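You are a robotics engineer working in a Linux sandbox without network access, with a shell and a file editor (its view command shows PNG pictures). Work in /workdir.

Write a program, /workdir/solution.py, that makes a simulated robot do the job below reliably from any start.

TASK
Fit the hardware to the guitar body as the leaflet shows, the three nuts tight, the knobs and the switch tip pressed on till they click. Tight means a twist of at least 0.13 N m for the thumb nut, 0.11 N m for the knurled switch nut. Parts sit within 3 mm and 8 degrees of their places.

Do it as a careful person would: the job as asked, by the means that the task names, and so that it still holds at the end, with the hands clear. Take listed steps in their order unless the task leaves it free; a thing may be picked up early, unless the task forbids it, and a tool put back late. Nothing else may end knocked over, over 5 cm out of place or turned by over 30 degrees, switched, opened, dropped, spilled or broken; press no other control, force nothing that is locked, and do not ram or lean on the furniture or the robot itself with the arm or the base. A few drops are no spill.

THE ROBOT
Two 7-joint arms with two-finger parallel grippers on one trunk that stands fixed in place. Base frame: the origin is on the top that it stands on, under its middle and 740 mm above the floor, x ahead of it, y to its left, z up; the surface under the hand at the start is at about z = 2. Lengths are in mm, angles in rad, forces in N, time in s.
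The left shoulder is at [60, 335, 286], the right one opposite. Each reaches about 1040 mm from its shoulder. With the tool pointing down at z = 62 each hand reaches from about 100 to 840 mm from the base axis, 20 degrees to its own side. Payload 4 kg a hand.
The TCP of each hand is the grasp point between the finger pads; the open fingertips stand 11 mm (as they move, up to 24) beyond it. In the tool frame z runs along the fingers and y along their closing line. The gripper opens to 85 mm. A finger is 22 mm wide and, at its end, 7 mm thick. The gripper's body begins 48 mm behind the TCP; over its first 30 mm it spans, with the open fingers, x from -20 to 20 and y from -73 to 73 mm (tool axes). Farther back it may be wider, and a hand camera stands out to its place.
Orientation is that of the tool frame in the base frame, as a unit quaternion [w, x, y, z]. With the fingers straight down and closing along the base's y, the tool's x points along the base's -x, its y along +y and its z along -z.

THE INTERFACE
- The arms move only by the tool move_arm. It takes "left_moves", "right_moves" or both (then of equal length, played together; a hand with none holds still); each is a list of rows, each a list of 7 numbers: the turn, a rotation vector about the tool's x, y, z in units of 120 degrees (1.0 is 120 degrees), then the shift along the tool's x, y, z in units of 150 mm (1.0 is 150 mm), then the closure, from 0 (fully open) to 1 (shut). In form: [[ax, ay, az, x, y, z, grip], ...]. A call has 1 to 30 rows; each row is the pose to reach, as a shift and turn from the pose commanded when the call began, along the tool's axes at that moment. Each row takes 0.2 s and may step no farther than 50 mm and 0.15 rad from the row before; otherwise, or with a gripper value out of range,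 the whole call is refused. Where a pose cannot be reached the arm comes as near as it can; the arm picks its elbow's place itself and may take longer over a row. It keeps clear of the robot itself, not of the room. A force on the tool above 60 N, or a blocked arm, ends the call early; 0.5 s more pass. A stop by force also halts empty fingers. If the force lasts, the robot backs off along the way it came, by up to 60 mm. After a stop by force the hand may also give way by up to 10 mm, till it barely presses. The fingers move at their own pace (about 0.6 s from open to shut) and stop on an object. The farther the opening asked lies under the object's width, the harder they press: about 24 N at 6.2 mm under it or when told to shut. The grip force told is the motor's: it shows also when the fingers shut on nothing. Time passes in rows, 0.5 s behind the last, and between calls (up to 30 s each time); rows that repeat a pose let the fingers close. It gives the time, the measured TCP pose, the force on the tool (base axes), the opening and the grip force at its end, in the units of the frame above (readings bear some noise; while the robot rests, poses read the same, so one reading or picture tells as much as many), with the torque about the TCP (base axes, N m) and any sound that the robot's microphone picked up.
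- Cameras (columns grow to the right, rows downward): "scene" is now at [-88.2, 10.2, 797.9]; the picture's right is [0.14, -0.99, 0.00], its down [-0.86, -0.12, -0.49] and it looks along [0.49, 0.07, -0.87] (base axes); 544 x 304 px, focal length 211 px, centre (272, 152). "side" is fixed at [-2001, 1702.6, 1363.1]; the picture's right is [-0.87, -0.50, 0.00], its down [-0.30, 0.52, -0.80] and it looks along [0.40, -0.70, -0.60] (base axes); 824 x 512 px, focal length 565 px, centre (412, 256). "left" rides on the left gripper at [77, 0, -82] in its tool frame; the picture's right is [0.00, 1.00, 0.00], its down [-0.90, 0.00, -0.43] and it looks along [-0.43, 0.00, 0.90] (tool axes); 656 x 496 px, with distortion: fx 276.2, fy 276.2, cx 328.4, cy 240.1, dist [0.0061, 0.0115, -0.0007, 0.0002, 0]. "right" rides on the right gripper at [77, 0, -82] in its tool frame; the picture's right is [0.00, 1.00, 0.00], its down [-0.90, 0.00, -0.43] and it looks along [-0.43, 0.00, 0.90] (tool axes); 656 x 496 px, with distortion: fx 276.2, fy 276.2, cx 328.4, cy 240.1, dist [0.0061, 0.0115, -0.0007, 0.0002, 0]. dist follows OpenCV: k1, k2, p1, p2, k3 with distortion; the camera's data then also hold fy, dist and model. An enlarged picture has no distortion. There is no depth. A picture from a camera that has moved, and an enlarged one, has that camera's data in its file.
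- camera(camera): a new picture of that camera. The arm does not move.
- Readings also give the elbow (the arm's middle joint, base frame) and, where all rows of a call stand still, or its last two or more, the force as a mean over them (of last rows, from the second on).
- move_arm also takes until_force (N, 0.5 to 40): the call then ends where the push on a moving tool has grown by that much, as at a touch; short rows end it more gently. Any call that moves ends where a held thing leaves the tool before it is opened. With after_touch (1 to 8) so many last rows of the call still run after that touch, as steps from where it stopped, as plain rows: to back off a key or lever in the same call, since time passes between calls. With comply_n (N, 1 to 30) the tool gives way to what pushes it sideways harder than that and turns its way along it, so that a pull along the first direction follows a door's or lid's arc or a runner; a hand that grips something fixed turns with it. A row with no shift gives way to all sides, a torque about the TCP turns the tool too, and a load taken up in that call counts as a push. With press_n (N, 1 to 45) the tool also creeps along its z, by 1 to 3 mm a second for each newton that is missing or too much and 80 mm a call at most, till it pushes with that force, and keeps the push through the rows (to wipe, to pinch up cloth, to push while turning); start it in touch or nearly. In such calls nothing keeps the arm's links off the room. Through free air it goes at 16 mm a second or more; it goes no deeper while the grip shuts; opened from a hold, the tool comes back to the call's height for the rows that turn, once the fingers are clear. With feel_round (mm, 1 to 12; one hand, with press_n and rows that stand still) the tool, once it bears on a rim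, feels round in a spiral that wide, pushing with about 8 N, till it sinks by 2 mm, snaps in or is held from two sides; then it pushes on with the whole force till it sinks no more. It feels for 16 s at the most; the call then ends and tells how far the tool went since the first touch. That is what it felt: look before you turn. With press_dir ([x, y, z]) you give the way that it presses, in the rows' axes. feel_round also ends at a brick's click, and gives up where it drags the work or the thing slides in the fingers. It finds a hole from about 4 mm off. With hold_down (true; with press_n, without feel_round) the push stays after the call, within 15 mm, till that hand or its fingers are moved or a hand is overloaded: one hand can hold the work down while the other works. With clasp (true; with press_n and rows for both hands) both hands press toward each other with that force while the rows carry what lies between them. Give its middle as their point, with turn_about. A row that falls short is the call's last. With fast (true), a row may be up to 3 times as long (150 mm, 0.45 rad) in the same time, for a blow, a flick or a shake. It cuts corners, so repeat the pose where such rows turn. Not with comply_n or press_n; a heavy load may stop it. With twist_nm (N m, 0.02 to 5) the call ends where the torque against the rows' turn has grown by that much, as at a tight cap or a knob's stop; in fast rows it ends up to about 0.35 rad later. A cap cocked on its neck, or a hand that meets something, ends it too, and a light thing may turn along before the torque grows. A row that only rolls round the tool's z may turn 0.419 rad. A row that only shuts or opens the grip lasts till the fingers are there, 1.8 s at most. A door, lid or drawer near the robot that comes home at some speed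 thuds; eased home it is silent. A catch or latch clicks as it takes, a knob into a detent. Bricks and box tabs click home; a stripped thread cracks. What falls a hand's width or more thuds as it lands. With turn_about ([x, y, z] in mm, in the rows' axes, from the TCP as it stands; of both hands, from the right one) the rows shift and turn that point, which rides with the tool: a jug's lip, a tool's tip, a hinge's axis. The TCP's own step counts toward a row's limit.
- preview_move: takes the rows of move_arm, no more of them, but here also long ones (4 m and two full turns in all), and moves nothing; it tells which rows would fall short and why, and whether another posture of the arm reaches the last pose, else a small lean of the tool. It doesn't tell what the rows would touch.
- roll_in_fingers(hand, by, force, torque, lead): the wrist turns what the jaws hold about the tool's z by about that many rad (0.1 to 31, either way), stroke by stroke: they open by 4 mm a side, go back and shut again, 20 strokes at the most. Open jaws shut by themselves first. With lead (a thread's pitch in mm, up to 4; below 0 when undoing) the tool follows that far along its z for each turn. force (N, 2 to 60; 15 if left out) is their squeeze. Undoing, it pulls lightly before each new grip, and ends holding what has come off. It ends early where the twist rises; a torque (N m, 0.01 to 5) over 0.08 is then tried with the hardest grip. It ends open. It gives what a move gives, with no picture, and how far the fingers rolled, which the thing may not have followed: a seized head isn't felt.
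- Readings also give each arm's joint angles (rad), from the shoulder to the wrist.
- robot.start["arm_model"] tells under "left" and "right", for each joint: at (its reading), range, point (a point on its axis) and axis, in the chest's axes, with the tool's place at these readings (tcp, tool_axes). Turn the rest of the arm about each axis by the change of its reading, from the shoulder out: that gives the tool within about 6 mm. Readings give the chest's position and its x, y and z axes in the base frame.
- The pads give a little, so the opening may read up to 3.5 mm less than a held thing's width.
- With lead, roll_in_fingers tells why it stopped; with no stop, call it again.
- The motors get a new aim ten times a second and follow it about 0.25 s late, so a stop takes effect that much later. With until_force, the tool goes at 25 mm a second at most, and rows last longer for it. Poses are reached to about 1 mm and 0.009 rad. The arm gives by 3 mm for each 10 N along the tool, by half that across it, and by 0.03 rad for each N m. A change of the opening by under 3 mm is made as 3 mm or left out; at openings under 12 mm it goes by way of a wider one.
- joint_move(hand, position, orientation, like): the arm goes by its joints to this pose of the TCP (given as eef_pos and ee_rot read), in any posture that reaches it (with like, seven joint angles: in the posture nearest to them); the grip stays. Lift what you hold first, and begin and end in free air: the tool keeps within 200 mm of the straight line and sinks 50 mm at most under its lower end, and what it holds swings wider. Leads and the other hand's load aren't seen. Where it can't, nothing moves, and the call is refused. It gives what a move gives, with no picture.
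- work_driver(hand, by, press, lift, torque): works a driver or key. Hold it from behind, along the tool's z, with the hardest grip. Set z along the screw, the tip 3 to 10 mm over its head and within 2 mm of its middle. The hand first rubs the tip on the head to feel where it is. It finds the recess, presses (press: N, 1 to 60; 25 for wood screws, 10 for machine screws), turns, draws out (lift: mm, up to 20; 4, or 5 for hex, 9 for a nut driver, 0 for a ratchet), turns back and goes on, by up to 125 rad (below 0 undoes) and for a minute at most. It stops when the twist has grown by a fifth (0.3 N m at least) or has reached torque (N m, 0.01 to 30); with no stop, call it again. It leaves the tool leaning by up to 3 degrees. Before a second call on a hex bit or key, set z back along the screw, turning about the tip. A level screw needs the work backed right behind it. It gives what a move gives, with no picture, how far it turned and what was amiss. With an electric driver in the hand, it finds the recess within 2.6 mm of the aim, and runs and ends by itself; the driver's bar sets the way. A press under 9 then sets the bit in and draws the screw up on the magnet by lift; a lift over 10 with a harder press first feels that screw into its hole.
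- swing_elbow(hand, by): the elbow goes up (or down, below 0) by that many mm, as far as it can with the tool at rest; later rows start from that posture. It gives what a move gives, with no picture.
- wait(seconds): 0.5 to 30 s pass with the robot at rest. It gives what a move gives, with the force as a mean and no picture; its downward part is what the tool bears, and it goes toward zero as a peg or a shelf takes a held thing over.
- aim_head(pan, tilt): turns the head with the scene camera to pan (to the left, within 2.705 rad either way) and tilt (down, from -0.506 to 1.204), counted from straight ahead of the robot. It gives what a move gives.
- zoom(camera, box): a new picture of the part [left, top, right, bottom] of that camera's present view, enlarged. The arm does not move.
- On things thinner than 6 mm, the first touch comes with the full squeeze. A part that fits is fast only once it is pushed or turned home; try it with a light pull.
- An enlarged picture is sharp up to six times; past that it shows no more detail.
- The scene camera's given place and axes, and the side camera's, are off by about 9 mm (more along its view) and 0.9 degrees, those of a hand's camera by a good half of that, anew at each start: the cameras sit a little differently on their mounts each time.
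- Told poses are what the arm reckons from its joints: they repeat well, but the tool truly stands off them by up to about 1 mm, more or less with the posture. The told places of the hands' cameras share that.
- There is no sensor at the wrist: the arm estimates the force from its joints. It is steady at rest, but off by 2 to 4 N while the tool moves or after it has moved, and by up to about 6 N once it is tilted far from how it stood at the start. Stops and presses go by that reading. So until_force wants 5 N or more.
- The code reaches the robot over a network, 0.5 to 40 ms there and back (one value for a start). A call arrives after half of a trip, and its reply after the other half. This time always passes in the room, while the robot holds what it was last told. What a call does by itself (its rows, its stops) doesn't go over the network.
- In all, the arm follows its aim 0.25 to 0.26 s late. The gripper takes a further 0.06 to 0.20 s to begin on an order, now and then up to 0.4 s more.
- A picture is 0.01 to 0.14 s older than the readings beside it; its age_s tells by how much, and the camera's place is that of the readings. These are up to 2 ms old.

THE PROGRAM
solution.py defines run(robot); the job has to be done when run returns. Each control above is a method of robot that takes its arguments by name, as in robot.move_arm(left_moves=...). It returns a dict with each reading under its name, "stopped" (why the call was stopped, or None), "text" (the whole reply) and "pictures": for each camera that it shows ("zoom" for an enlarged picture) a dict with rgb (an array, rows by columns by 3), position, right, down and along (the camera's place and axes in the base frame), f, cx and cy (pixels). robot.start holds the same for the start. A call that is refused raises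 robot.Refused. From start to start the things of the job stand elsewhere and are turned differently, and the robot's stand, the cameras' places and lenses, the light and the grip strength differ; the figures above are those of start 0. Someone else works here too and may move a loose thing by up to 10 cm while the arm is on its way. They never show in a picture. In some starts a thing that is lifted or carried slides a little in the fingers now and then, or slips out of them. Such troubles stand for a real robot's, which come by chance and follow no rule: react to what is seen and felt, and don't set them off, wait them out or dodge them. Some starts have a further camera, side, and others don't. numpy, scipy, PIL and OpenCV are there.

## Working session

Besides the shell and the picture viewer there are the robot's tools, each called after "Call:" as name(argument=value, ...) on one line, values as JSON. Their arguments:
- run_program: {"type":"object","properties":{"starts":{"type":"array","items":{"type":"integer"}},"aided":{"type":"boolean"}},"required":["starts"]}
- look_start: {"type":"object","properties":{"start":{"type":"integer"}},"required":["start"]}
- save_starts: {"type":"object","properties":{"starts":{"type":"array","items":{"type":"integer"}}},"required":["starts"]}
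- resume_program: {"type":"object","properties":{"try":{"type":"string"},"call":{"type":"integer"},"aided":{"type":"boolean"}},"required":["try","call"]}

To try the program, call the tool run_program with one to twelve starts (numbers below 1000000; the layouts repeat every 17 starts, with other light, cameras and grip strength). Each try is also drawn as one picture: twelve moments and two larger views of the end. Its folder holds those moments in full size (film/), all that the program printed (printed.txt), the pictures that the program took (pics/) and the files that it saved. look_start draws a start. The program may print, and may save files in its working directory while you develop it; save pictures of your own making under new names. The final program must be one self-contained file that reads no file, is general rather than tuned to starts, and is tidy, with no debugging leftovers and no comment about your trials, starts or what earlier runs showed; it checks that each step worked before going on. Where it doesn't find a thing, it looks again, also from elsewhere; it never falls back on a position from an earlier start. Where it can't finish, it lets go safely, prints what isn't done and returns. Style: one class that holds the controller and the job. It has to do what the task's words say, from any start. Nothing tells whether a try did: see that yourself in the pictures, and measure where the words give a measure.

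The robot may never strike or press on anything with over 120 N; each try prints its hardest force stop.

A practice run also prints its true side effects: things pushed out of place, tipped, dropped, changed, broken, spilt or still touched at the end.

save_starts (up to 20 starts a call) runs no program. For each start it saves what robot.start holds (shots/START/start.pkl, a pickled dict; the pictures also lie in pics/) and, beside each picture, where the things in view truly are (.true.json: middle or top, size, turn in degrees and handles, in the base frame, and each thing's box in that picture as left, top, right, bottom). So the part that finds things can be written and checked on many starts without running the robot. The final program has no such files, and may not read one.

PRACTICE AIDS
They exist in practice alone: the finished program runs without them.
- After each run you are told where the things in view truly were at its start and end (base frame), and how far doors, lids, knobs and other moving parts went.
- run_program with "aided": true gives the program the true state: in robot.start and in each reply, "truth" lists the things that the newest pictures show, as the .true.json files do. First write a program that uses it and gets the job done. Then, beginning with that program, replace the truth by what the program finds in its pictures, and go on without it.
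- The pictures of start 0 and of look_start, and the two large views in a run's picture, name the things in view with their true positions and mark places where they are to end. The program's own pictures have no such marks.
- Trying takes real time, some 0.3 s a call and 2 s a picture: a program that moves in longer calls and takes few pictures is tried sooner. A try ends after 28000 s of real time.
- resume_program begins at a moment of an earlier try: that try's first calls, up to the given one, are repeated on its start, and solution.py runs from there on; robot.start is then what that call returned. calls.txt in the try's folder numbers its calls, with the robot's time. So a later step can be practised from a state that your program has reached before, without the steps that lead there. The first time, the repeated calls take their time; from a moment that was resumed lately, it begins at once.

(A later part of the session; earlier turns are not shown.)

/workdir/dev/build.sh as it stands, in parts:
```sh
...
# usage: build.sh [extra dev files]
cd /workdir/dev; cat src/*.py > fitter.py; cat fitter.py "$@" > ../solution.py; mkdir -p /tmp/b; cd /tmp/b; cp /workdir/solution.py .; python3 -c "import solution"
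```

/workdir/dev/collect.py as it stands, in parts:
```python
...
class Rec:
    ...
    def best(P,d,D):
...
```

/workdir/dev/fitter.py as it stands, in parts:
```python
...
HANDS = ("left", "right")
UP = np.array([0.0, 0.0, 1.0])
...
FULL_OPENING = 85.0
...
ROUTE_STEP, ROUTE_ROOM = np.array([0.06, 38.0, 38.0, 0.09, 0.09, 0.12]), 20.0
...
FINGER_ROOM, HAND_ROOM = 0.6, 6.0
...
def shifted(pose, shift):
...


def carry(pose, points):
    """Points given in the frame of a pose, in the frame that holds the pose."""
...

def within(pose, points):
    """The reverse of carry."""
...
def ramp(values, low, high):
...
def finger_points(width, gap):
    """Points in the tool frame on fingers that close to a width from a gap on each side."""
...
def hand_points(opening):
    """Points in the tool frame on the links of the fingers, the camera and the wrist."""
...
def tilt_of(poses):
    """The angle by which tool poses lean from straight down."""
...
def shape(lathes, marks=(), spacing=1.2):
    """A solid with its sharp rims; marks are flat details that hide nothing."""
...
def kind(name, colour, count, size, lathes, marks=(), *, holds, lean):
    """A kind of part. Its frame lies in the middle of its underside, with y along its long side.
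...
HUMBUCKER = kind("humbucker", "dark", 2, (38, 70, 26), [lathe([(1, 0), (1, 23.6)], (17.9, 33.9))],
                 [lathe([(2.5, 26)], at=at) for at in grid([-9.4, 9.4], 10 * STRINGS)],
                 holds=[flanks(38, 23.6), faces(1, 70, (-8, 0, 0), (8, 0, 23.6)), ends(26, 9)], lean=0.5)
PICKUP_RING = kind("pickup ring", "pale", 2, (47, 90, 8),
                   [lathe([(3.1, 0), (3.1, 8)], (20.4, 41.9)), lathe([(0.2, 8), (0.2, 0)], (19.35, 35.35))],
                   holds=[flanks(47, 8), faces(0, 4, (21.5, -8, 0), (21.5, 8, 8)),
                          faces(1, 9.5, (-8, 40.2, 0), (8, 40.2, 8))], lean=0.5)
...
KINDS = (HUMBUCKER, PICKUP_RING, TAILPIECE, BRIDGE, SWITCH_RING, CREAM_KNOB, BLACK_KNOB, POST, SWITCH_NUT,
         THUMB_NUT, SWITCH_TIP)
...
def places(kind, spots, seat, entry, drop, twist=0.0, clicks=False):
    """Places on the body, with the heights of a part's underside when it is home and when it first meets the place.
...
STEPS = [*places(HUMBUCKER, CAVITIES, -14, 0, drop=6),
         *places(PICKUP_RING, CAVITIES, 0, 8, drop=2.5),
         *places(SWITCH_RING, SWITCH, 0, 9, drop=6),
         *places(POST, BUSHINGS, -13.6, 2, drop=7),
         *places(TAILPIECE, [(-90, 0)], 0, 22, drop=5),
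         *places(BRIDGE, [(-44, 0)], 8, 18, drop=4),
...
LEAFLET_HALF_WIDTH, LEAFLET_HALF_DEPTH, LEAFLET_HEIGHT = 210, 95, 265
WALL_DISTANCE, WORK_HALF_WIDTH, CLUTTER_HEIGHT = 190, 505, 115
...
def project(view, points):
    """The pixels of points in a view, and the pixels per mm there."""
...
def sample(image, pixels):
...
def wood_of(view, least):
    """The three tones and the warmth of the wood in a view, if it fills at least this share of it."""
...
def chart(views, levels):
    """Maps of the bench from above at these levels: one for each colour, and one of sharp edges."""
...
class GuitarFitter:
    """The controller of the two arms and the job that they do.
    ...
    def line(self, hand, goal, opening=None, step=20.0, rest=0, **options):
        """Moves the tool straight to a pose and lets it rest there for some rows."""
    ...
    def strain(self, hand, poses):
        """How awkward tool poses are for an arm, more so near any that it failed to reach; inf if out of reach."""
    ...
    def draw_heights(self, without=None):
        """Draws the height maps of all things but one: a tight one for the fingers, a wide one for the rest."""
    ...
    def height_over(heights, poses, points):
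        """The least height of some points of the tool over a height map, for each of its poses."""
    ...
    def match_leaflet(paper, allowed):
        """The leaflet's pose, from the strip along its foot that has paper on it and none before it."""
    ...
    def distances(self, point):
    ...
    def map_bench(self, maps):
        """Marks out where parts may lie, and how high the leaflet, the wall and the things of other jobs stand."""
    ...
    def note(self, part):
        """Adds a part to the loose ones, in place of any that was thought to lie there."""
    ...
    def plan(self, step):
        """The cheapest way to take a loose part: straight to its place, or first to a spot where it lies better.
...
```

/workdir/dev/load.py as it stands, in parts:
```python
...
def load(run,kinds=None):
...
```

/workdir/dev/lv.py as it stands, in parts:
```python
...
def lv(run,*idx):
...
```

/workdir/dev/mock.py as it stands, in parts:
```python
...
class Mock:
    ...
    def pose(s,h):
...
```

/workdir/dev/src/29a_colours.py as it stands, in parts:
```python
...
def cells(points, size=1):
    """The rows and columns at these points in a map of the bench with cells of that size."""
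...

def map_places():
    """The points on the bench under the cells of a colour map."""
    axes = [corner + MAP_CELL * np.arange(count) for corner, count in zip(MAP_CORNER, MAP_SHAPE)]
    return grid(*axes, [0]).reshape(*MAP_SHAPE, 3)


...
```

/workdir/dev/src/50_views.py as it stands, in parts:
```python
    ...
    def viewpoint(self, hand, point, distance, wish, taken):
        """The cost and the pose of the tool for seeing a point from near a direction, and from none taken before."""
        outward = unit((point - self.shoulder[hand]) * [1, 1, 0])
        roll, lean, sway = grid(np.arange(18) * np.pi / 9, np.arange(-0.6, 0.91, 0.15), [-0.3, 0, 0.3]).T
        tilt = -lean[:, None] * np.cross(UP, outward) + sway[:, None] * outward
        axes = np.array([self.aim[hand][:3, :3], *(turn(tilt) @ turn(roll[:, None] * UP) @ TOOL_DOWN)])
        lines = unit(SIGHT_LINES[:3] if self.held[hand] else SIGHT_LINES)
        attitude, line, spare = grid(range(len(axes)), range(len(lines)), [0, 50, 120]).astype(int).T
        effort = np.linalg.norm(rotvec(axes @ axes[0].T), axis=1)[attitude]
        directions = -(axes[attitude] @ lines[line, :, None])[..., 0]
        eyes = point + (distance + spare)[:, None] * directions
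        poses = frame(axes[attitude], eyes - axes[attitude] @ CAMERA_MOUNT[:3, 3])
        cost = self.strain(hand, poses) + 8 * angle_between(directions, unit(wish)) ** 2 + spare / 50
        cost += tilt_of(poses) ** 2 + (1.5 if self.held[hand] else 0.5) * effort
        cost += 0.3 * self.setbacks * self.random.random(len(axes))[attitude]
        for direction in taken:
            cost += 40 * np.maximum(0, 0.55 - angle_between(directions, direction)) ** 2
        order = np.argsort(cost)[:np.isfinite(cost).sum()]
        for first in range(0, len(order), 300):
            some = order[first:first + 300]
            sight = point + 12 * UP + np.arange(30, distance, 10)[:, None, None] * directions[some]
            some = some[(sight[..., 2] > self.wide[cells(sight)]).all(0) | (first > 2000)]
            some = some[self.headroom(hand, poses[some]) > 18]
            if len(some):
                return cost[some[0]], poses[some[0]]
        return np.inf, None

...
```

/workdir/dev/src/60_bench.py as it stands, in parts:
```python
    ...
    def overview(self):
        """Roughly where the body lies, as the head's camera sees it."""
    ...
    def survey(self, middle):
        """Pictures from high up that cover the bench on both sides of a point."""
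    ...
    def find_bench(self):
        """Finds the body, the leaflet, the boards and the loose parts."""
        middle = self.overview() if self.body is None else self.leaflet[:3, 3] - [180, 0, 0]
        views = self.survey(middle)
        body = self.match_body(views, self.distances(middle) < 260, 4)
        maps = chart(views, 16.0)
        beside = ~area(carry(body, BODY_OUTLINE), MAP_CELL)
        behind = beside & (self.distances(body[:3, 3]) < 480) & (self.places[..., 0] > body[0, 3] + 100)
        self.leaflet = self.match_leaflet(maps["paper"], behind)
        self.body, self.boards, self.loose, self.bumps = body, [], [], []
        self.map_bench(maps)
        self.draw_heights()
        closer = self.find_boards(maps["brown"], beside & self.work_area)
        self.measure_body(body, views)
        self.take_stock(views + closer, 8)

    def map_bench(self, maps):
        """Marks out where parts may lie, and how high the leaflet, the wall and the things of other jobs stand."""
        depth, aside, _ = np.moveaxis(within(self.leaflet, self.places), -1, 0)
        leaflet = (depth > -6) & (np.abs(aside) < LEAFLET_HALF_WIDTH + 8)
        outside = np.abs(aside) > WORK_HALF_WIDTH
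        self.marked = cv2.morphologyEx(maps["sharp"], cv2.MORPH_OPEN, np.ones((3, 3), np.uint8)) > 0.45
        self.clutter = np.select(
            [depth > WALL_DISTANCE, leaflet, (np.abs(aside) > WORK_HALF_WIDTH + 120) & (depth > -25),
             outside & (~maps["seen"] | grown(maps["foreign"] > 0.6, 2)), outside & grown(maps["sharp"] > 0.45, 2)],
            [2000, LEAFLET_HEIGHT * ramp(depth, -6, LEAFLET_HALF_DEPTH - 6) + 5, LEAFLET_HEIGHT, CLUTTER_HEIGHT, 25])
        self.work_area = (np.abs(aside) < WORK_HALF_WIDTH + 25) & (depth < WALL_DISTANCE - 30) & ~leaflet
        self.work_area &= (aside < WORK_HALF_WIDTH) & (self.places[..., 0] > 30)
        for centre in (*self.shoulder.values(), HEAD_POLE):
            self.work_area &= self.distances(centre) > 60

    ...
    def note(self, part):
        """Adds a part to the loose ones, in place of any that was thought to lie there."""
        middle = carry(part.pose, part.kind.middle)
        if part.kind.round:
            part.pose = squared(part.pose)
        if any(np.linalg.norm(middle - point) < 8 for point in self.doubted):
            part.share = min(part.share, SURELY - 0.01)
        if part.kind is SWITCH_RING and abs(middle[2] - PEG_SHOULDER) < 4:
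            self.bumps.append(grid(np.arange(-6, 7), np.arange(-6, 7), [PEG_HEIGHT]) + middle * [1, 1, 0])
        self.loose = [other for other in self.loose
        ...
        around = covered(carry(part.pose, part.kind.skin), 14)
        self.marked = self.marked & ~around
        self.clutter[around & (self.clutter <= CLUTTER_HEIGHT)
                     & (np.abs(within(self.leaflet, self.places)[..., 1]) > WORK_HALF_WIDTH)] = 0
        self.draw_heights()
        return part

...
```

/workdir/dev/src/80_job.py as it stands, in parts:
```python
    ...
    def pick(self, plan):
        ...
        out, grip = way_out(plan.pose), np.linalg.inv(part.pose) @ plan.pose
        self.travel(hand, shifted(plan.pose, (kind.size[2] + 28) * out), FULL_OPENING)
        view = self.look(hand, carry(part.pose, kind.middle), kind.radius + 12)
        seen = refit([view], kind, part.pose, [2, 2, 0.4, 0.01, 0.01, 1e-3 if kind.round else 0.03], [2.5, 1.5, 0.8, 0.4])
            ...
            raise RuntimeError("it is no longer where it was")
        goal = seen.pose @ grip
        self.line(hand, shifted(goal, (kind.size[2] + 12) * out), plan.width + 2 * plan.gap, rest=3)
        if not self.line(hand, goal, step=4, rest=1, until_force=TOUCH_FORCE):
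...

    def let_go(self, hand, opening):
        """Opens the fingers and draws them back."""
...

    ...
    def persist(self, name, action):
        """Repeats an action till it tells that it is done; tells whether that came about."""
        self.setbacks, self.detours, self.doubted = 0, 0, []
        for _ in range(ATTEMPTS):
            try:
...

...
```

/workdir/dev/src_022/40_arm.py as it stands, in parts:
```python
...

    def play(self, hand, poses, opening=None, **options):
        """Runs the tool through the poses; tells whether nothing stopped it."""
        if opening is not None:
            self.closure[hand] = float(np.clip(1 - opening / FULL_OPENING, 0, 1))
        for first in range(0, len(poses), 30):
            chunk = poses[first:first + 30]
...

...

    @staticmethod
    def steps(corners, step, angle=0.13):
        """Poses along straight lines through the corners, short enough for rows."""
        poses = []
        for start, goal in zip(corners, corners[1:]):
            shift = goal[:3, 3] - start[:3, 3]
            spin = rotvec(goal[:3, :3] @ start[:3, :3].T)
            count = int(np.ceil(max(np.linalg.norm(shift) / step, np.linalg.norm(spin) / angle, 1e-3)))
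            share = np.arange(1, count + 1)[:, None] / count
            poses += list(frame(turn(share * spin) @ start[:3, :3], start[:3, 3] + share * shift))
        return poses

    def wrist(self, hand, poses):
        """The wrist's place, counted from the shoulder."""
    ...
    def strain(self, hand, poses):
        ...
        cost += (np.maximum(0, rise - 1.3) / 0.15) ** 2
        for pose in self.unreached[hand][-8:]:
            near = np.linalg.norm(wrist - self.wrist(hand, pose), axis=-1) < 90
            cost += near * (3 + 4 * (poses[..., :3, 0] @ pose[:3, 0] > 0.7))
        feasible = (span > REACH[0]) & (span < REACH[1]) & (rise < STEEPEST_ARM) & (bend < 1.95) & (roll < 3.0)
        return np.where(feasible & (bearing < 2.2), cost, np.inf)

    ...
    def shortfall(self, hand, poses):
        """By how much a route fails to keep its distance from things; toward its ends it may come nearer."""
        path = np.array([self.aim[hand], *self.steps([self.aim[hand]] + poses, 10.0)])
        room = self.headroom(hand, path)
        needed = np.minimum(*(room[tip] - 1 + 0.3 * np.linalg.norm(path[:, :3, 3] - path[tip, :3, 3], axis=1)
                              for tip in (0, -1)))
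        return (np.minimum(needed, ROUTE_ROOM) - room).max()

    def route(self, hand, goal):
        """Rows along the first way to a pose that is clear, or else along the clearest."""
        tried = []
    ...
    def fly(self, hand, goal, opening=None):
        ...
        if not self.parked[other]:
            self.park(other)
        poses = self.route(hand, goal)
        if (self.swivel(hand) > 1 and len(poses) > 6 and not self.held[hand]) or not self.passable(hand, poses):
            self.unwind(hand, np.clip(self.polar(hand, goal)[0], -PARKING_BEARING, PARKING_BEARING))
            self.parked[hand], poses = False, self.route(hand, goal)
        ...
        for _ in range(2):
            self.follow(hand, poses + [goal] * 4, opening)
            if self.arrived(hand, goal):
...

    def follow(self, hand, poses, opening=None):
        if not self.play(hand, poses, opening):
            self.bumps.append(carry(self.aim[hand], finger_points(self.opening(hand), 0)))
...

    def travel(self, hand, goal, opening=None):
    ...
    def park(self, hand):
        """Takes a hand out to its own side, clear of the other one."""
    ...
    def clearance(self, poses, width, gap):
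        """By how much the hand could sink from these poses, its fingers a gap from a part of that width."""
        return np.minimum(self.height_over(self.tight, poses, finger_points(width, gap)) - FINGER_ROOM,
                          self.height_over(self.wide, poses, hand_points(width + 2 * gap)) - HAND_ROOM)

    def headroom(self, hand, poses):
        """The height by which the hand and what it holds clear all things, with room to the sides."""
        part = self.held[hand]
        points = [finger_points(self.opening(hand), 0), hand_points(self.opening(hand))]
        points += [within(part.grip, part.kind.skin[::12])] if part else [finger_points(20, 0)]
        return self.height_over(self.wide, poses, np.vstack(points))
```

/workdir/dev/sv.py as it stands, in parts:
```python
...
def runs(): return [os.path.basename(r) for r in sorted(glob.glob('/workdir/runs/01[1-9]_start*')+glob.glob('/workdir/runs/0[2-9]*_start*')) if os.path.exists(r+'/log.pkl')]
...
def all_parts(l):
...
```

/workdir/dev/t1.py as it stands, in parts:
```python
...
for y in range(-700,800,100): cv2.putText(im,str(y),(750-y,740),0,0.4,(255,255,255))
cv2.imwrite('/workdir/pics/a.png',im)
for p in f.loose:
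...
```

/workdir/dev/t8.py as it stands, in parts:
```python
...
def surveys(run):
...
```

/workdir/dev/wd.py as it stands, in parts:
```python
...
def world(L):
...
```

```bash
cd /workdir/dev; export OMP_NUM_THREADS=1 OPENBLAS_NUM_THREADS=1; cat ortho.py | head -30; cat wd.py
```

```text
from tparts import *
def survey(r):
    V,T=load(r,('survey',))
    for v in V: v.eye=v.tool@cal[r,v.hand]
    return V,T
def ortho(V,by,z=9,res=1.5):
    X,Y=np.meshgrid(np.arange(760,-20,-res),np.arange(by+720,by-720,-res),indexing='ij')
    P=np.dstack([X,Y,0*X+z]); out=np.zeros(X.shape+(3,),np.uint8); best=np.full(X.shape,1e9)
    for v in V:
        u,_=project(v,P); ok=(u>0).all(2)&(u[...,0]<655)&(u[...,1]<501)
        d=np.linalg.norm(P[...,:2]-v.tag[1][:2],axis=2); m=ok&(d<best)
        out[m]=sample(v.rgb,u)[m]; best[m]=d[m]
    return out[...,::-1]
if __name__=='__main__':
    ims=[];lab=[]
    for r in [RUNS[int(i)] for i in sys.argv[1:]]:
        V,T=survey(r); by=[t for t in T if t['name']=='guitar body'][0]['centre'][1]
        ims.append(ortho(V,by)); lab.append(r)
    mont(ims,2,labels=lab)
    print(sorted({t['name'] for t in T}))
from load import *
start=pickle.load(open('/workdir/shots/0/start.pkl','rb'))
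W=pickle.load(open('/workdir/dev/worlds.pkl','rb')); KN={k.name:k for k in KINDS}
LAY={int(r.split('start')[1])%17:r for r in W}
def world(L):
    w=W[LAY[L]]; f=GuitarFitter(SimpleNamespace(start=start))
    f.body,f.leaflet,f.boards,f.bumps,f.clutter,f.work_area,f.marked=w['body'],w['leaflet'],w['boards'],list(w['bumps']),w['clutter'].copy(),w['work_area'],cv2.morphologyEx(w['marked'].astype(np.uint8),cv2.MORPH_OPEN,np.ones((3,3),np.uint8))>0
    f.loose=[SimpleNamespace(kind=KN[n],pose=squared(p) if KN[n].round else p.copy(),share=.7) for n,p in w['loose']]; f.marked&=~covered(np.vstack([carry(p.pose,p.kind.skin) for p in f.loose]),14); f.draw_heights(); return f
def tilt(p): return np.degrees(angle_between(p[:3,2],UP))
```

```bash
cd /workdir/dev; export OMP_NUM_THREADS=1 OPENBLAS_NUM_THREADS=1; cat > t13.py <<'EOF'
from sv import *
from t8 import surveys
def ortho(V,by,z=9,res=1.5,half=900):
    X,Y=np.meshgrid(np.arange(800,-20,-res),np.arange(by+half,by-half,-res),indexing='ij')
    P=np.dstack([X,Y,0*X+z]); out=np.zeros(X.shape+(3,),np.uint8); best=np.full(X.shape,1e9)
    for v in V:
        u,_=project(v,P); h,w=v.rgb.shape[:2]; ok=(u>0).all(2)&(u[...,0]<w-1)&(u[...,1]<h-1)&(within(v.eye,P)[...,2]>10)
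        d=np.linalg.norm(P[...,:2]-v.eye[:2,3],axis=2); m=ok&(d<best)
        out[m]=sample(v.rgb,u)[m]; best[m]=d[m]
    out=out[...,::-1].copy()
    for y in range(int(by-half)//100*100,int(by+half),100):
        c=int((by+half-y)/res); cv2.line(out,(c,0),(c,12),(0,0,255)); cv2.putText(out,str(y),(c-14,26),0,.4,(0,0,255))
    for x in range(0,800,100):
        r=int((800-x)/res); cv2.line(out,(0,r),(12,r),(0,0,255)); cv2.putText(out,str(x),(14,r+4),0,.4,(0,0,255))
    return out
if __name__=='__main__':
    run=sys.argv[1]; S=surveys(run); ims=[]
    for s in S[:2]:
        V,L=lv(run,*s); ims.append(ortho(V,float(sys.argv[2]),0))
    cv2.imwrite('/workdir/pics/a.png',np.vstack(ims))
EOF
python3 t13.py 024_start397 110
```

```text
(no output)
```

View /workdir/pics/a.png

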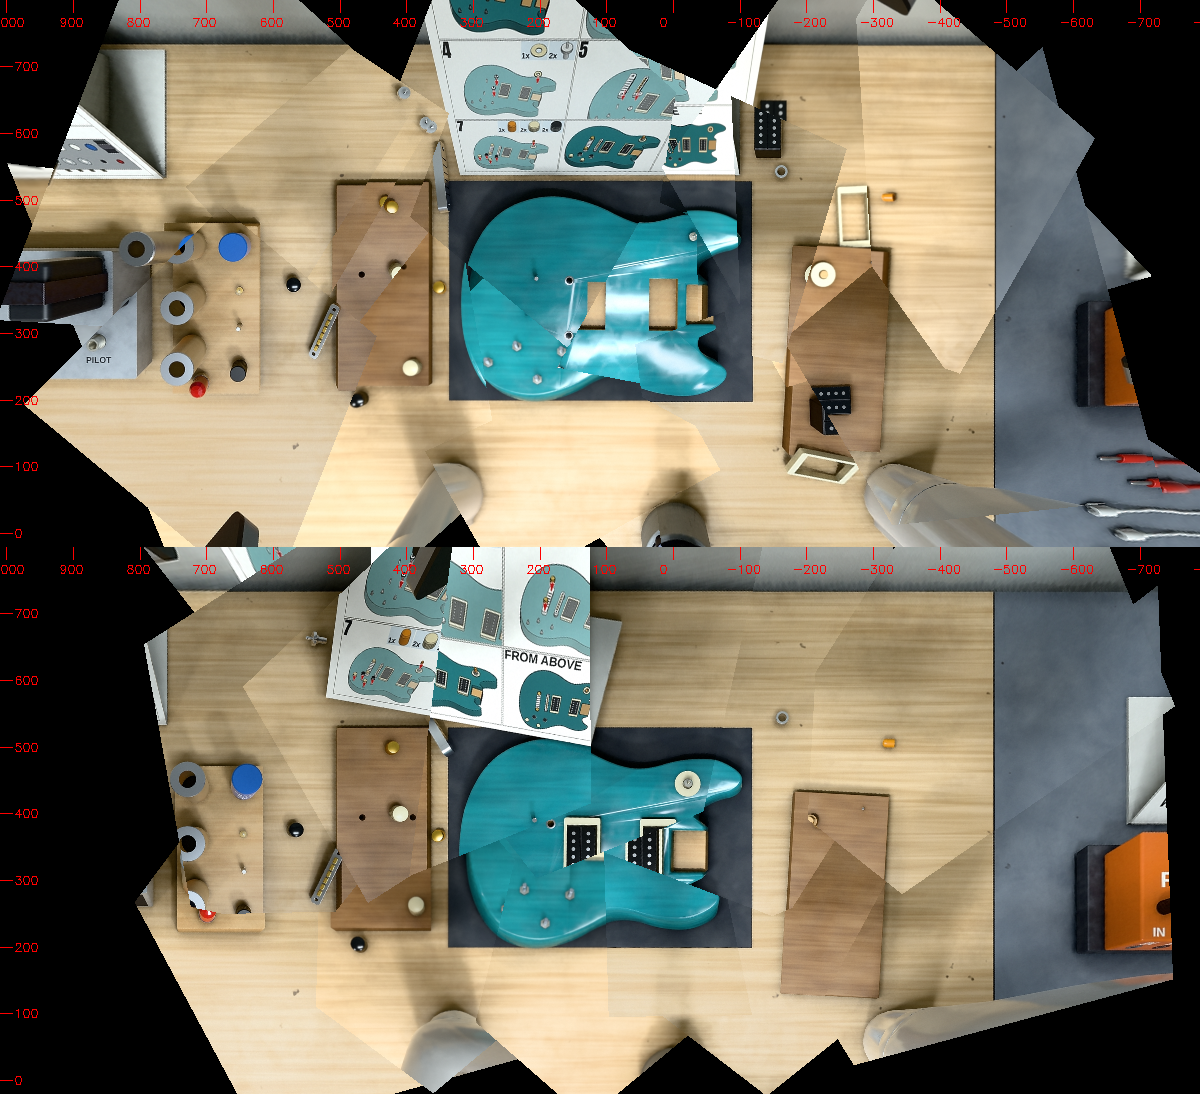

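```bash
cd /workdir/dev; export OMP_NUM_THREADS=1 OPENBLAS_NUM_THREADS=1; cat > t14.py <<'EOF'
from wd import *
f=world(10); s=STEPS[3]; f.done=list(STEPS[:3])
part=[p for p in f.loose if p.kind is PICKUP_RING and p.pose[0,3]<200][0]; f.loose=[p for p in f.loose if p.kind not in(HUMBUCKER,PICKUP_RING)]+[part]
print(part.pose, f.shoulder); f.draw_heights(without=part)
for hand in HANDS:
  for hold in PICKUP_RING.holds:
    poses=((part.pose@part.kind.spins)[None]@hold.grips[:,None]).reshape(-1,4,4)
    ok=(tilt_of(poses)<1.1); st=f.strain(hand,poses); ok2=ok&np.isfinite(st); P=poses[ok2]
    if not len(P): print(hand,hold.width,'none'); continue
    g=1.8
    a=f.height_over(f.tight,shifted(P,.3*UP),finger_points(hold.width,g))-FINGER_ROOM; b=f.height_over(f.wide,P,hand_points(hold.width+2*g))-HAND_ROOM
    print(hand,hold.width,ok.sum(),ok2.sum(),'fingers',(a>0).sum(),'hand',(b>0).sum(),'both',((a>0)&(b>0)).sum(),'tilts',np.unique(np.degrees(tilt_of(P)).round(-1)), 'best finger room',a[b>0].max() if (b>0).any() else None)
EOF
python3 t14.py; grep -h "PREVIEW" /workdir/runs/0{15,16,23,24}_*/log.txt | sed -E 's/.*\(row [0-9]+: //; s/; short.*//' | sort | uniq -c; grep -c "FLY failed" /workdir/runs/0{16,23,24}_*/log.txt; grep -m1 PREVIEW /workdir/runs/024_start401/log.txt
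```

```text
     24 joint 4 at its end (1 is at the shoulder)
      2 joint 6 at its end (1 is at the shoulder)
      2 joint 6, 7 at its end (1 is at the shoulder)
     11 the arm would meet the other arm
     32 the arm would meet the robot's body
/workdir/runs/016_start357/log.txt:0
/workdir/runs/016_start358/log.txt:15
/workdir/runs/016_start360/log.txt:0
/workdir/runs/016_start362/log.txt:0
/workdir/runs/016_start364/log.txt:0
/workdir/runs/016_start365/log.txt:3
/workdir/runs/016_start369/log.txt:0
/workdir/runs/016_start371/log.txt:0
/workdir/runs/023_start374/log.txt:0
/workdir/runs/023_start378/log.txt:0
/workdir/runs/023_start379/log.txt:0
/workdir/runs/023_start382/log.txt:0
/workdir/runs/023_start388/log.txt:0
/workdir/runs/023_start390/log.txt:0
/workdir/runs/024_start392/log.txt:0
/workdir/runs/024_start393/log.txt:0
/workdir/runs/024_start397/log.txt:7
/workdir/runs/024_start400/log.txt:0
/workdir/runs/024_start401/log.txt:16
  PREVIEW 27 left hand would fall short: row 21, 22, 23, 24, 25, 26, 27 (row 21: the arm would meet the robot's body; short by 8.0 mm and 0.07 rad; no clear posture reaches the last pose from here; it does with the tool turned by [-0.314, 0.401, -0.07] rad about Traceback (most recent call last):
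  File "/workdir/dev/t14.py", line 3, in <module>
    part=[p for p in f.loose if p.kind is PICKUP_RING and p.pose[0,3]<200][0]; f.loose=[p for p in f.loose if p.kind not in(HUMBUCKER,PICKUP_RING)]+[part]
         ~~~~~~~~~~~~~~~~~~~~~~~~~~~~~~~~~~~~~~~~~~~~~~~~~~~~~~~~~~~~~~~~~^^^
IndexError: list index out of range
```

```bash
cd /workdir/dev; export OMP_NUM_THREADS=1 OPENBLAS_NUM_THREADS=1; cat tworlds.py; python3 - <<'EOF'
from sv import *
for L in range(17):
    ps=all_parts(L); print(L,[r for r in runs() if int(r.split('start')[1])%17==L][-2:],len(ps),[k.name for k in KINDS if sum(p.kind is k for p in ps)<k.count])
EOF
```

```text
from tplan import *
def mk(r):
    f=world(r); return r,dict(body=f.body,leaflet=f.leaflet,boards=f.boards,loose=[(p.kind.name,p.pose) for p in f.loose],bumps=f.bumps,clutter=f.clutter,work_area=f.work_area,marked=f.marked)
if __name__=='__main__':
    with Pool(2) as P: W=dict(P.map(mk,RUNS))
    pickle.dump(W,open('worlds.pkl','wb')); print(list(W))
0 ['016_start357', '023_start374'] 17 []
1 ['016_start358', '024_start392'] 16 ['switch tip']
2 ['015_start342', '024_start393'] 17 []
3 ['015_start343', '016_start360'] 17 []
4 ['014_start4', '023_start378'] 17 []
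5 ['016_start362', '023_start379'] 17 []
6 ['015_start346', '024_start397'] 17 []
7 ['015_start347', '016_start364'] 17 []
8 ['016_start365', '023_start382'] 17 []
9 ['024_start400'] 17 []
10 ['014_start10', '024_start401'] 17 []
11 [] 15 ['bridge post', 'switch tip']
12 ['015_start352', '016_start369'] 17 []
13 [] 15 ['bridge post', 'switch tip']
14 ['016_start371', '023_start388'] 16 ['switch tip']
15 [] 15 ['knurled switch nut', 'switch tip']
16 ['015_start356', '023_start390'] 17 []
```

```bash
cd /workdir/dev; export OMP_NUM_THREADS=1 OPENBLAS_NUM_THREADS=1; cp worlds.pkl worlds_old.pkl; cat > tworlds.py <<'EOF'
from sv import *
from t8 import surveys
from multiprocessing import Pool
start=pickle.load(open('/workdir/shots/0/start.pkl','rb'))
def poses(s): return [P(np.array(m[0].split(),float),[0,0,1],float(m[1])) for m in re.findall(r'<\[(.*?)\] z\[.*?\] yaw(\S+?)>',s)]
def mk(L):
    R=[r for r in runs() if int(r.split('start')[1])%17==L and surveys(r) and r!='023_start390']
    if not R: return None
    r=R[-1]; V,_=lv(r,*surveys(r)[0]); woods={h:[] for h in HANDS}
    for v in V: woods[v.hand]+=filter(None,[wood_of(v,0.4)]); v.woods=woods[v.hand]
    line=[l for l in open(f'/workdir/runs/{r}/log.txt') if 'boards [<' in l and 'leaflet <' in l][0]
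    body,*boards,_=poses(line); f=GuitarFitter(SimpleNamespace(start=start)); maps=chart(V,16.0)
    f.body,f.boards=body,boards
    f.leaflet=f.station=f.match_leaflet(maps['paper'],(f.distances(body[:3,3])<480)&(f.places[...,0]>body[0,3]+100)); f.map_bench(maps); f.draw_heights()
    for p in all_parts(L): f.note(p)
    return r,dict(body=f.body,leaflet=f.leaflet,boards=f.boards,loose=[(p.kind.name,p.pose) for p in f.loose],bumps=f.bumps,clutter=f.clutter,work_area=f.work_area,marked=f.marked)
if __name__=='__main__':
    with Pool(2) as PP: W=dict(x for x in PP.map(mk,range(17)) if x)
    pickle.dump(W,open('worlds.pkl','wb')); print([(r,len(w['loose']),len(w['boards']),w['leaflet'][:2,3]) for r,w in W.items()])
EOF
python3 tworlds.py && python3 t14.py
```

```text
[('023_start374', 17, 2, array([538.,  12.])), ('024_start392', 16, 2, array([542., 234.])), ('024_start393', 17, 2, array([536., -10.])), ('016_start360', 17, 2, array([542., 122.])), ('023_start378', 17, 2, array([536.,  60.])), ('023_start379', 17, 2, array([536.,  64.])), ('024_start397', 17, 2, array([536., 110.])), ('016_start364', 17, 2, array([538.,  12.])), ('023_start382', 17, 2, array([540.,  10.])), ('024_start400', 17, 2, array([536.,  30.])), ('024_start401', 17, 2, array([538., -88.])), ('016_start369', 17, 2, array([540.,  12.])), ('023_start388', 16, 2, array([ 538., -586.])), ('015_start356', 17, 2, array([ 532., -192.]))]
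[[  -0.99   -0.12   -0.01  154.86]
 [   0.12   -0.99   -0.01 -384.68]
 [  -0.01   -0.01    1.     -0.22]
 [   0.      0.      0.      1.  ]] {'left': array([ 59.9, 330. , 285.9]), 'right': array([  59.9, -330. ,  285.9])}
left 47 2466 1054 fingers 0 hand 0 both 0 tilts [10. 20. 30. 40. 50. 60.] best finger room None
left 4 2466 1151 fingers 9 hand 378 both 9 tilts [ 0. 10. 20. 30. 40. 50. 60.] best finger room 1.786972427368164
left 9.5 2466 756 fingers 31 hand 0 both 0 tilts [ 0. 10. 20. 30. 40. 50. 60.] best finger room None
right 47 2466 490 fingers 0 hand 50 both 0 tilts [40. 50. 60.] best finger room -2.1155582427978517
right 4 2466 480 fingers 0 hand 48 both 0 tilts [40. 50. 60.] best finger room -2.115556335449219
right 9.5 2466 383 fingers 0 hand 98 both 0 tilts [30. 40. 50. 60.] best finger room -1.4322429656982423
```

```bash
cd /workdir/dev; grep -h "^ *drag \[" /workdir/runs/0*/log.txt | sed -E 's/ pose.*//' | sort | uniq -c; python3 - <<'EOF'
def sub(fn, a, b):
    p='src/'+fn; s=open(p).read(); assert s.count(a)==1,(fn,a,s.count(a)); open(p,'w').write(s.replace(a,b))
sub('40_arm.py','''        """By how much a route fails to keep its distance from things; toward its ends it may come nearer."""
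        path = np.array([self.aim[hand], *self.steps([self.aim[hand]] + poses, 10.0)])
        room = self.headroom(hand, path)
        needed = np.minimum(*(room[tip] - 1 + 0.3 * np.linalg.norm(path[:, :3, 3] - path[tip, :3, 3], axis=1)
                              for tip in (0, -1)))
        return (np.minimum(needed, ROUTE_ROOM) - room).max()
''','''        """By how much a route fails to keep its distance from things; toward its ends it may come nearer."""
        path = np.array([self.aim[hand], *self.steps([self.aim[hand]] + poses, 10.0)])
        room = heights_over(self.wide, path, self.outline(hand, FULL_OPENING * (1 - self.closure[hand])))
        needed = ROUTE_ROOM
        for end in (0, -1):
            distance = np.linalg.norm(path[:, :3, 3] - path[end, :3, 3], axis=1, keepdims=True)
            needed = np.minimum(needed, np.minimum(room[end], max(room[end].min(), 0)) - 1 + 0.3 * distance)
        return (needed - room).max()
''')
sub('40_arm.py','''    @staticmethod
    def height_over(heights, poses, points):
        """The least height of some points of the tool over a height map, for each of its poses."""
        room = np.empty(len(poses))
        for first in range(0, len(poses), 500):
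            chunk = poses[first:first + 500].astype(np.float32)
            placed = np.swapaxes(chunk[:, :3, :3] @ points.T.astype(np.float32) + chunk[:, :3, 3:], 1, 2)
            room[first:first + 500] = (placed[..., 2] - heights[cells(placed)]).min(1)
        return room

''','')
sub('29a_colours.py','''def map_places():''','''def heights_over(heights, poses, points):
    """The heights of some points of the tool over a height map, in a row for each of its poses."""
    poses = poses.astype(np.float32)
    placed = np.swapaxes(poses[:, :3, :3] @ points.T.astype(np.float32) + poses[:, :3, 3:], 1, 2)
    return placed[..., 2] - heights[cells(placed)]


def height_over(heights, poses, points):
    """The least of those heights for each pose."""
    chunks = np.array_split(poses, 1 + len(poses) // 500)
    return np.concatenate([heights_over(heights, chunk, points).min(1) for chunk in chunks]).astype(float)


def map_places():''')
sub('40_arm.py','''    def headroom(self, hand, poses):
        """The height by which the hand and what it holds clear all things, with room to the sides."""
        part = self.held[hand]
        points = [finger_points(self.opening(hand), 0), hand_points(self.opening(hand))]
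        points += [within(part.grip, part.kind.skin[::12])] if part else [finger_points(20, 0)]
        return self.height_over(self.wide, poses, np.vstack(points))
''','''    def outline(self, hand, opening):
        """Points in the tool frame on the hand with what it holds, or else on the empty hand at an opening."""
        part = self.held[hand]
        opening = part.width if part else opening
        between = within(part.grip, part.kind.skin[::12]) if part else finger_points(min(opening, 20), 0)
        return np.vstack([finger_points(opening, 0), hand_points(opening), between])
''')
sub('50_views.py','''self.headroom(hand, poses[some]) > 18''','''height_over(self.wide, poses[some], self.outline(hand, FULL_OPENING)) > 18''')
sub('40_arm.py','''    def play(self, hand, poses, opening=None, **options):
        """Runs the tool through the poses; tells whether nothing stopped it."""
        if opening is not None:
            self.closure[hand] = float(np.clip(1 - opening / FULL_OPENING, 0, 1))
''','''    def intend(self, hand, opening):
        """Sets the opening that the next rows ask for, if one is given."""
        if opening is not None:
            self.closure[hand] = float(np.clip(1 - opening / FULL_OPENING, 0, 1))

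    def play(self, hand, poses, opening=None, **options):
        """Runs the tool through the poses; tells whether nothing stopped it."""
        self.intend(hand, opening)
''')
sub('40_arm.py','''            self.park(other)
        poses = self.route(hand, goal)
''','''            self.park(other)
        self.intend(hand, opening)
        poses = self.route(hand, goal)
''')
sub('40_arm.py','self.follow(hand, poses + [goal] * 4, opening)','self.follow(hand, poses + [goal] * 4)')
sub('40_arm.py','''    def follow(self, hand, poses, opening=None):
        if not self.play(hand, poses, opening):''','''    def follow(self, hand, poses):
        if not self.play(hand, poses):''')
sub('40_arm.py','''        for pose in self.unreached[hand][-8:]:
            near = np.linalg.norm(wrist - self.wrist(hand, pose), axis=-1) < 90
            cost += near * (3 + 4 * (poses[..., :3, 0] @ pose[:3, 0] > 0.7))
''','''        failures = sum((np.linalg.norm(wrist - self.wrist(hand, pose), axis=-1) < 90)
                       * (3 + 4 * (poses[..., :3, 0] @ pose[:3, 0] > 0.7)) for pose in self.unreached[hand][-8:])
''')
sub('40_arm.py','''np.where(feasible & (bearing < 2.2), cost, np.inf)''','''np.where(feasible & (bearing < 2.2) & (failures < 14), cost + failures, np.inf)''')
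sub('80_job.py','''        self.setbacks, self.detours, self.doubted = 0, 0, []
''','''        self.setbacks, self.detours, self.doubted, self.unreached = 0, 0, [], {hand: [] for hand in HANDS}
''')
sub('80_job.py','''        self.travel(hand, shifted(plan.pose, (kind.size[2] + 28) * out), FULL_OPENING)
''','''        hover, opening = shifted(plan.pose, (kind.size[2] + 28) * out), plan.width + 2 * plan.gap
        self.travel(hand, hover, FULL_OPENING if self.clearance(hover[None], FULL_OPENING, 4)[0] > 0 else opening)
''')
s=open('src/80_job.py').read()
a=s.index('        goal = seen.pose @ grip'); b=s.index('    def let_go')
s=s[:a]+s[a:b].replace('plan.width + 2 * plan.gap','opening')+s[b:]; open('src/80_job.py','w').write(s)
import glob
for p in glob.glob('src/*.py'):
    s=open(p).read(); open(p,'w').write(s.replace('self.height_over','height_over'))
EOF
grep -n "self.leaflet" src/*.py | cut -c1-170
```

```text
      1  drag [{kind=bridge
      2  drag [{kind=bridge post
     15  drag [{kind=switch ring
     10  drag [{kind=switch tip
      2  drag [{kind=tailpiece
src/30_init.py:24:        self.body = self.leaflet = self.last_seen = self.placed = None
src/60_bench.py:47:        middle = self.overview() if self.body is None else self.leaflet[:3, 3] - [180, 0, 0]
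src/60_bench.py:53:        self.leaflet = self.match_leaflet(maps["paper"], behind)
src/60_bench.py:63:        depth, aside, _ = np.moveaxis(within(self.leaflet, self.places), -1, 0)
src/60_bench.py:167:        depth, aside, _ = within(self.leaflet, carry(part.pose, part.kind.middle))
src/60_bench.py:184:                     & (np.abs(within(self.leaflet, self.places)[..., 1]) > WORK_HALF_WIDTH)] = 0
src/60_bench.py:202:            self.take_stock(self.survey(self.leaflet[:3, 3]), 8)
```

```bash
cd /workdir/dev; python3 - <<'EOF'
def sub(fn, a, b):
    p='src/'+fn; s=open(p).read(); assert s.count(a)==1,(fn,a,s.count(a)); open(p,'w').write(s.replace(a,b))
sub('30_init.py','self.body = self.leaflet = self.last_seen','self.body = self.leaflet = self.station = self.last_seen')
sub('60_bench.py','''        """Finds the body, the leaflet, the boards and the loose parts."""
        middle = self.overview() if self.body is None else self.leaflet[:3, 3] - [180, 0, 0]
''','''        """Finds the body, the leaflet, the boards and the loose parts; the station is where the leaflet first stands."""
        middle = self.overview() if self.body is None else self.station - [180, 0, 0]
''')
sub('60_bench.py','''        self.body, self.boards, self.loose, self.bumps = body, [], [], []
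''','''        if self.station is None:
            self.station = self.leaflet[:3, 3]
        self.body, self.boards, self.loose, self.bumps = body, [], [], []
''')
sub('60_bench.py','''        depth, aside, _ = np.moveaxis(within(self.leaflet, self.places), -1, 0)
        leaflet = (depth > -6) & (np.abs(aside) < LEAFLET_HALF_WIDTH + 8)
''','''        behind, along, _ = np.moveaxis(within(self.leaflet, self.places), -1, 0)
        depth, aside, _ = np.moveaxis(self.places - self.station, -1, 0)
        leaflet = (behind > -6) & (np.abs(along) < LEAFLET_HALF_WIDTH + 8)
''')
sub('60_bench.py','ramp(depth, -6, LEAFLET_HALF_DEPTH - 6)','ramp(behind, -6, LEAFLET_HALF_DEPTH - 6)')
sub('60_bench.py','''        self.clutter[around & (self.clutter <= CLUTTER_HEIGHT)
                     & (np.abs(within(self.leaflet, self.places)[..., 1]) > WORK_HALF_WIDTH)] = 0
''','''        outside = np.abs(self.places[..., 1] - self.station[1]) > WORK_HALF_WIDTH
        self.clutter[around & outside & (self.clutter <= CLUTTER_HEIGHT)] = 0
''')
sub('60_bench.py','self.survey(self.leaflet[:3, 3])','self.survey(self.station)')
sub('60_bench.py','''        depth, aside, _ = within(self.leaflet, carry(part.pose, part.kind.middle))
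        return None if depth > -3 and abs(aside) < LEAFLET_HALF_WIDTH else self.note(part)''','''        behind, along, _ = within(self.leaflet, carry(part.pose, part.kind.middle))
        return None if behind > -3 and abs(along) < LEAFLET_HALF_WIDTH else self.note(part)''')
EOF
./build.sh logged.py; sed -i 's/f.leaflet=f.station=f.match_leaflet(\(.*\)); f.map_bench/f.leaflet=f.match_leaflet(\1); f.station=f.leaflet[:3,3]; f.map_bench/' tworlds.py; sed -i 's/^    f.loose=\[Simple/    f.station=f.leaflet[:3,3]; f.loose=[Simple/' wd.py; export OMP_NUM_THREADS=1 OPENBLAS_NUM_THREADS=1; python3 tworlds.py >/dev/null; grep -n -A9 "^ *drag \[{kind=\(bridge\|tailpiece\) pose" /workdir/runs/0*/log.txt | grep -vE "pic v|unwind" | sed -E 's/.*log.txt//' | cut -c1-220 | head -40
```

```text
:572: drag [{kind=tailpiece pose=<[459.71 416.7   -0.44] z[ 0. -0.  1.] yaw90.02> merit=324.661 share=0.84}] #543 t989.8 cpu148
-573-  #546 move_arm left [5.] -> t999.8 [458.4, 416.4, 37.9] F[-2.2, 1.3, 5.5] M[-0.05, -0.12, 0.28] w0.0 STOP=None {}
-574-  bear_down [left 8. [<[458.73 416.67  36.42] z[ 0.  0. -1.] yaw15.00> <[458.73 416.67  36.42] z[ 0.  0. -1.] yaw15.00> <[458.73 416.67  36.42] z[ 0.  0. -1.] yaw15.00> <[458.73 416.67  36.42] z[ 0.  0. -1.] yaw15.0
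-575-   #547 move_arm left [8. [-0. -0. 1.]] -> t1003.2 [468.0, 439.1, 35.7] F[-0.1, 1.7, 2.7] M[-0.38, -0.02, 0.17] w0.0 STOP=None {}
-576-      TEXT 
-577-  examine [[469.29 439.78   6.56] tailpiece 20] #550 t1007.0 cpu149
-580-   find_pose [[v132 v133] tailpiece [469.29 439.78  14.75] [0 17.5] 20] = {kind=tailpiece pose=<[463.25 418.54  -0.36] z[-0.01  0.    1.  ] yaw-89.70> merit=303.785 share=0.796}
-581-   = {kind=tailpiece pose=<[463.25 418.54  -0.36] z[-0.01  0.    1.  ] yaw-89.70> merit=303.785 share=0.796}
--
:586: drag [{kind=tailpiece pose=<[463.25 418.54  -0.36] z[-0.01  0.    1.  ] yaw-89.70> merit=303.785 share=0.796}] #556 t1011.8 cpu151
-587-  #559 move_arm left [5.] -> t1019.7 [464.6, 417.8, 38.1] F[-1.4, 0.0, 5.0] M[-0.02, 0.01, 0.09] w0.0 STOP=None {}
-588-  bear_down [left 8. [<[464.18 418.59  36.51] z[ 0.  0. -1.] yaw15.00> <[464.18 418.59  36.51] z[ 0.  0. -1.] yaw15.00> <[464.18 418.59  36.51] z[ 0.  0. -1.] yaw15.00> <[464.18 418.59  36.51] z[ 0.  0. -1.] yaw15.0
-589-   #560 move_arm left [8. [-0. -0. 1.]] -> t1023.2 [473.7, 440.9, 38.0] F[-2.8, -0.4, 9.7] M[-0.27, -0.27, 0.17] w0.0 STOP=None {}
-590-      TEXT 
-591-  examine [[472.78 441.66   6.64] tailpiece 20] #563 t1027.0 cpu152
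-594-   find_pose [[v134 v135] tailpiece [472.78 441.66  14.75] [0 17.5] 20] = {kind=tailpiece pose=<[469.89 433.87  -0.1 ] z[ 0.   -0.01  1.  ] yaw93.20> merit=334.941 share=0.841}
-595-   = {kind=tailpiece pose=<[469.89 433.87  -0.1 ] z[ 0.   -0.01  1.  ] yaw93.20> merit=334.941 share=0.841}
--
:585: drag [{kind=bridge pose=<[ 530.25 -615.92   -1.61] z[ 1.    0.01 -0.07] yaw-143.89> merit=94.682 share=0.603}] #565 t1153.1 cpu305
-586-  !! there is no room for the fingers
-587- !! there is no room for the fingers
-588-attempt [step8] #565 t1153.1 cpu306
-589- plan [step8] #565 t1153.1 cpu306
-592-  take_stock [[v133 v134] 3] #571 t1164.2 cpu306
-593-   examine [[ 680. -358.    0.] bridge 23.] #571 t1164.2 cpu309
```

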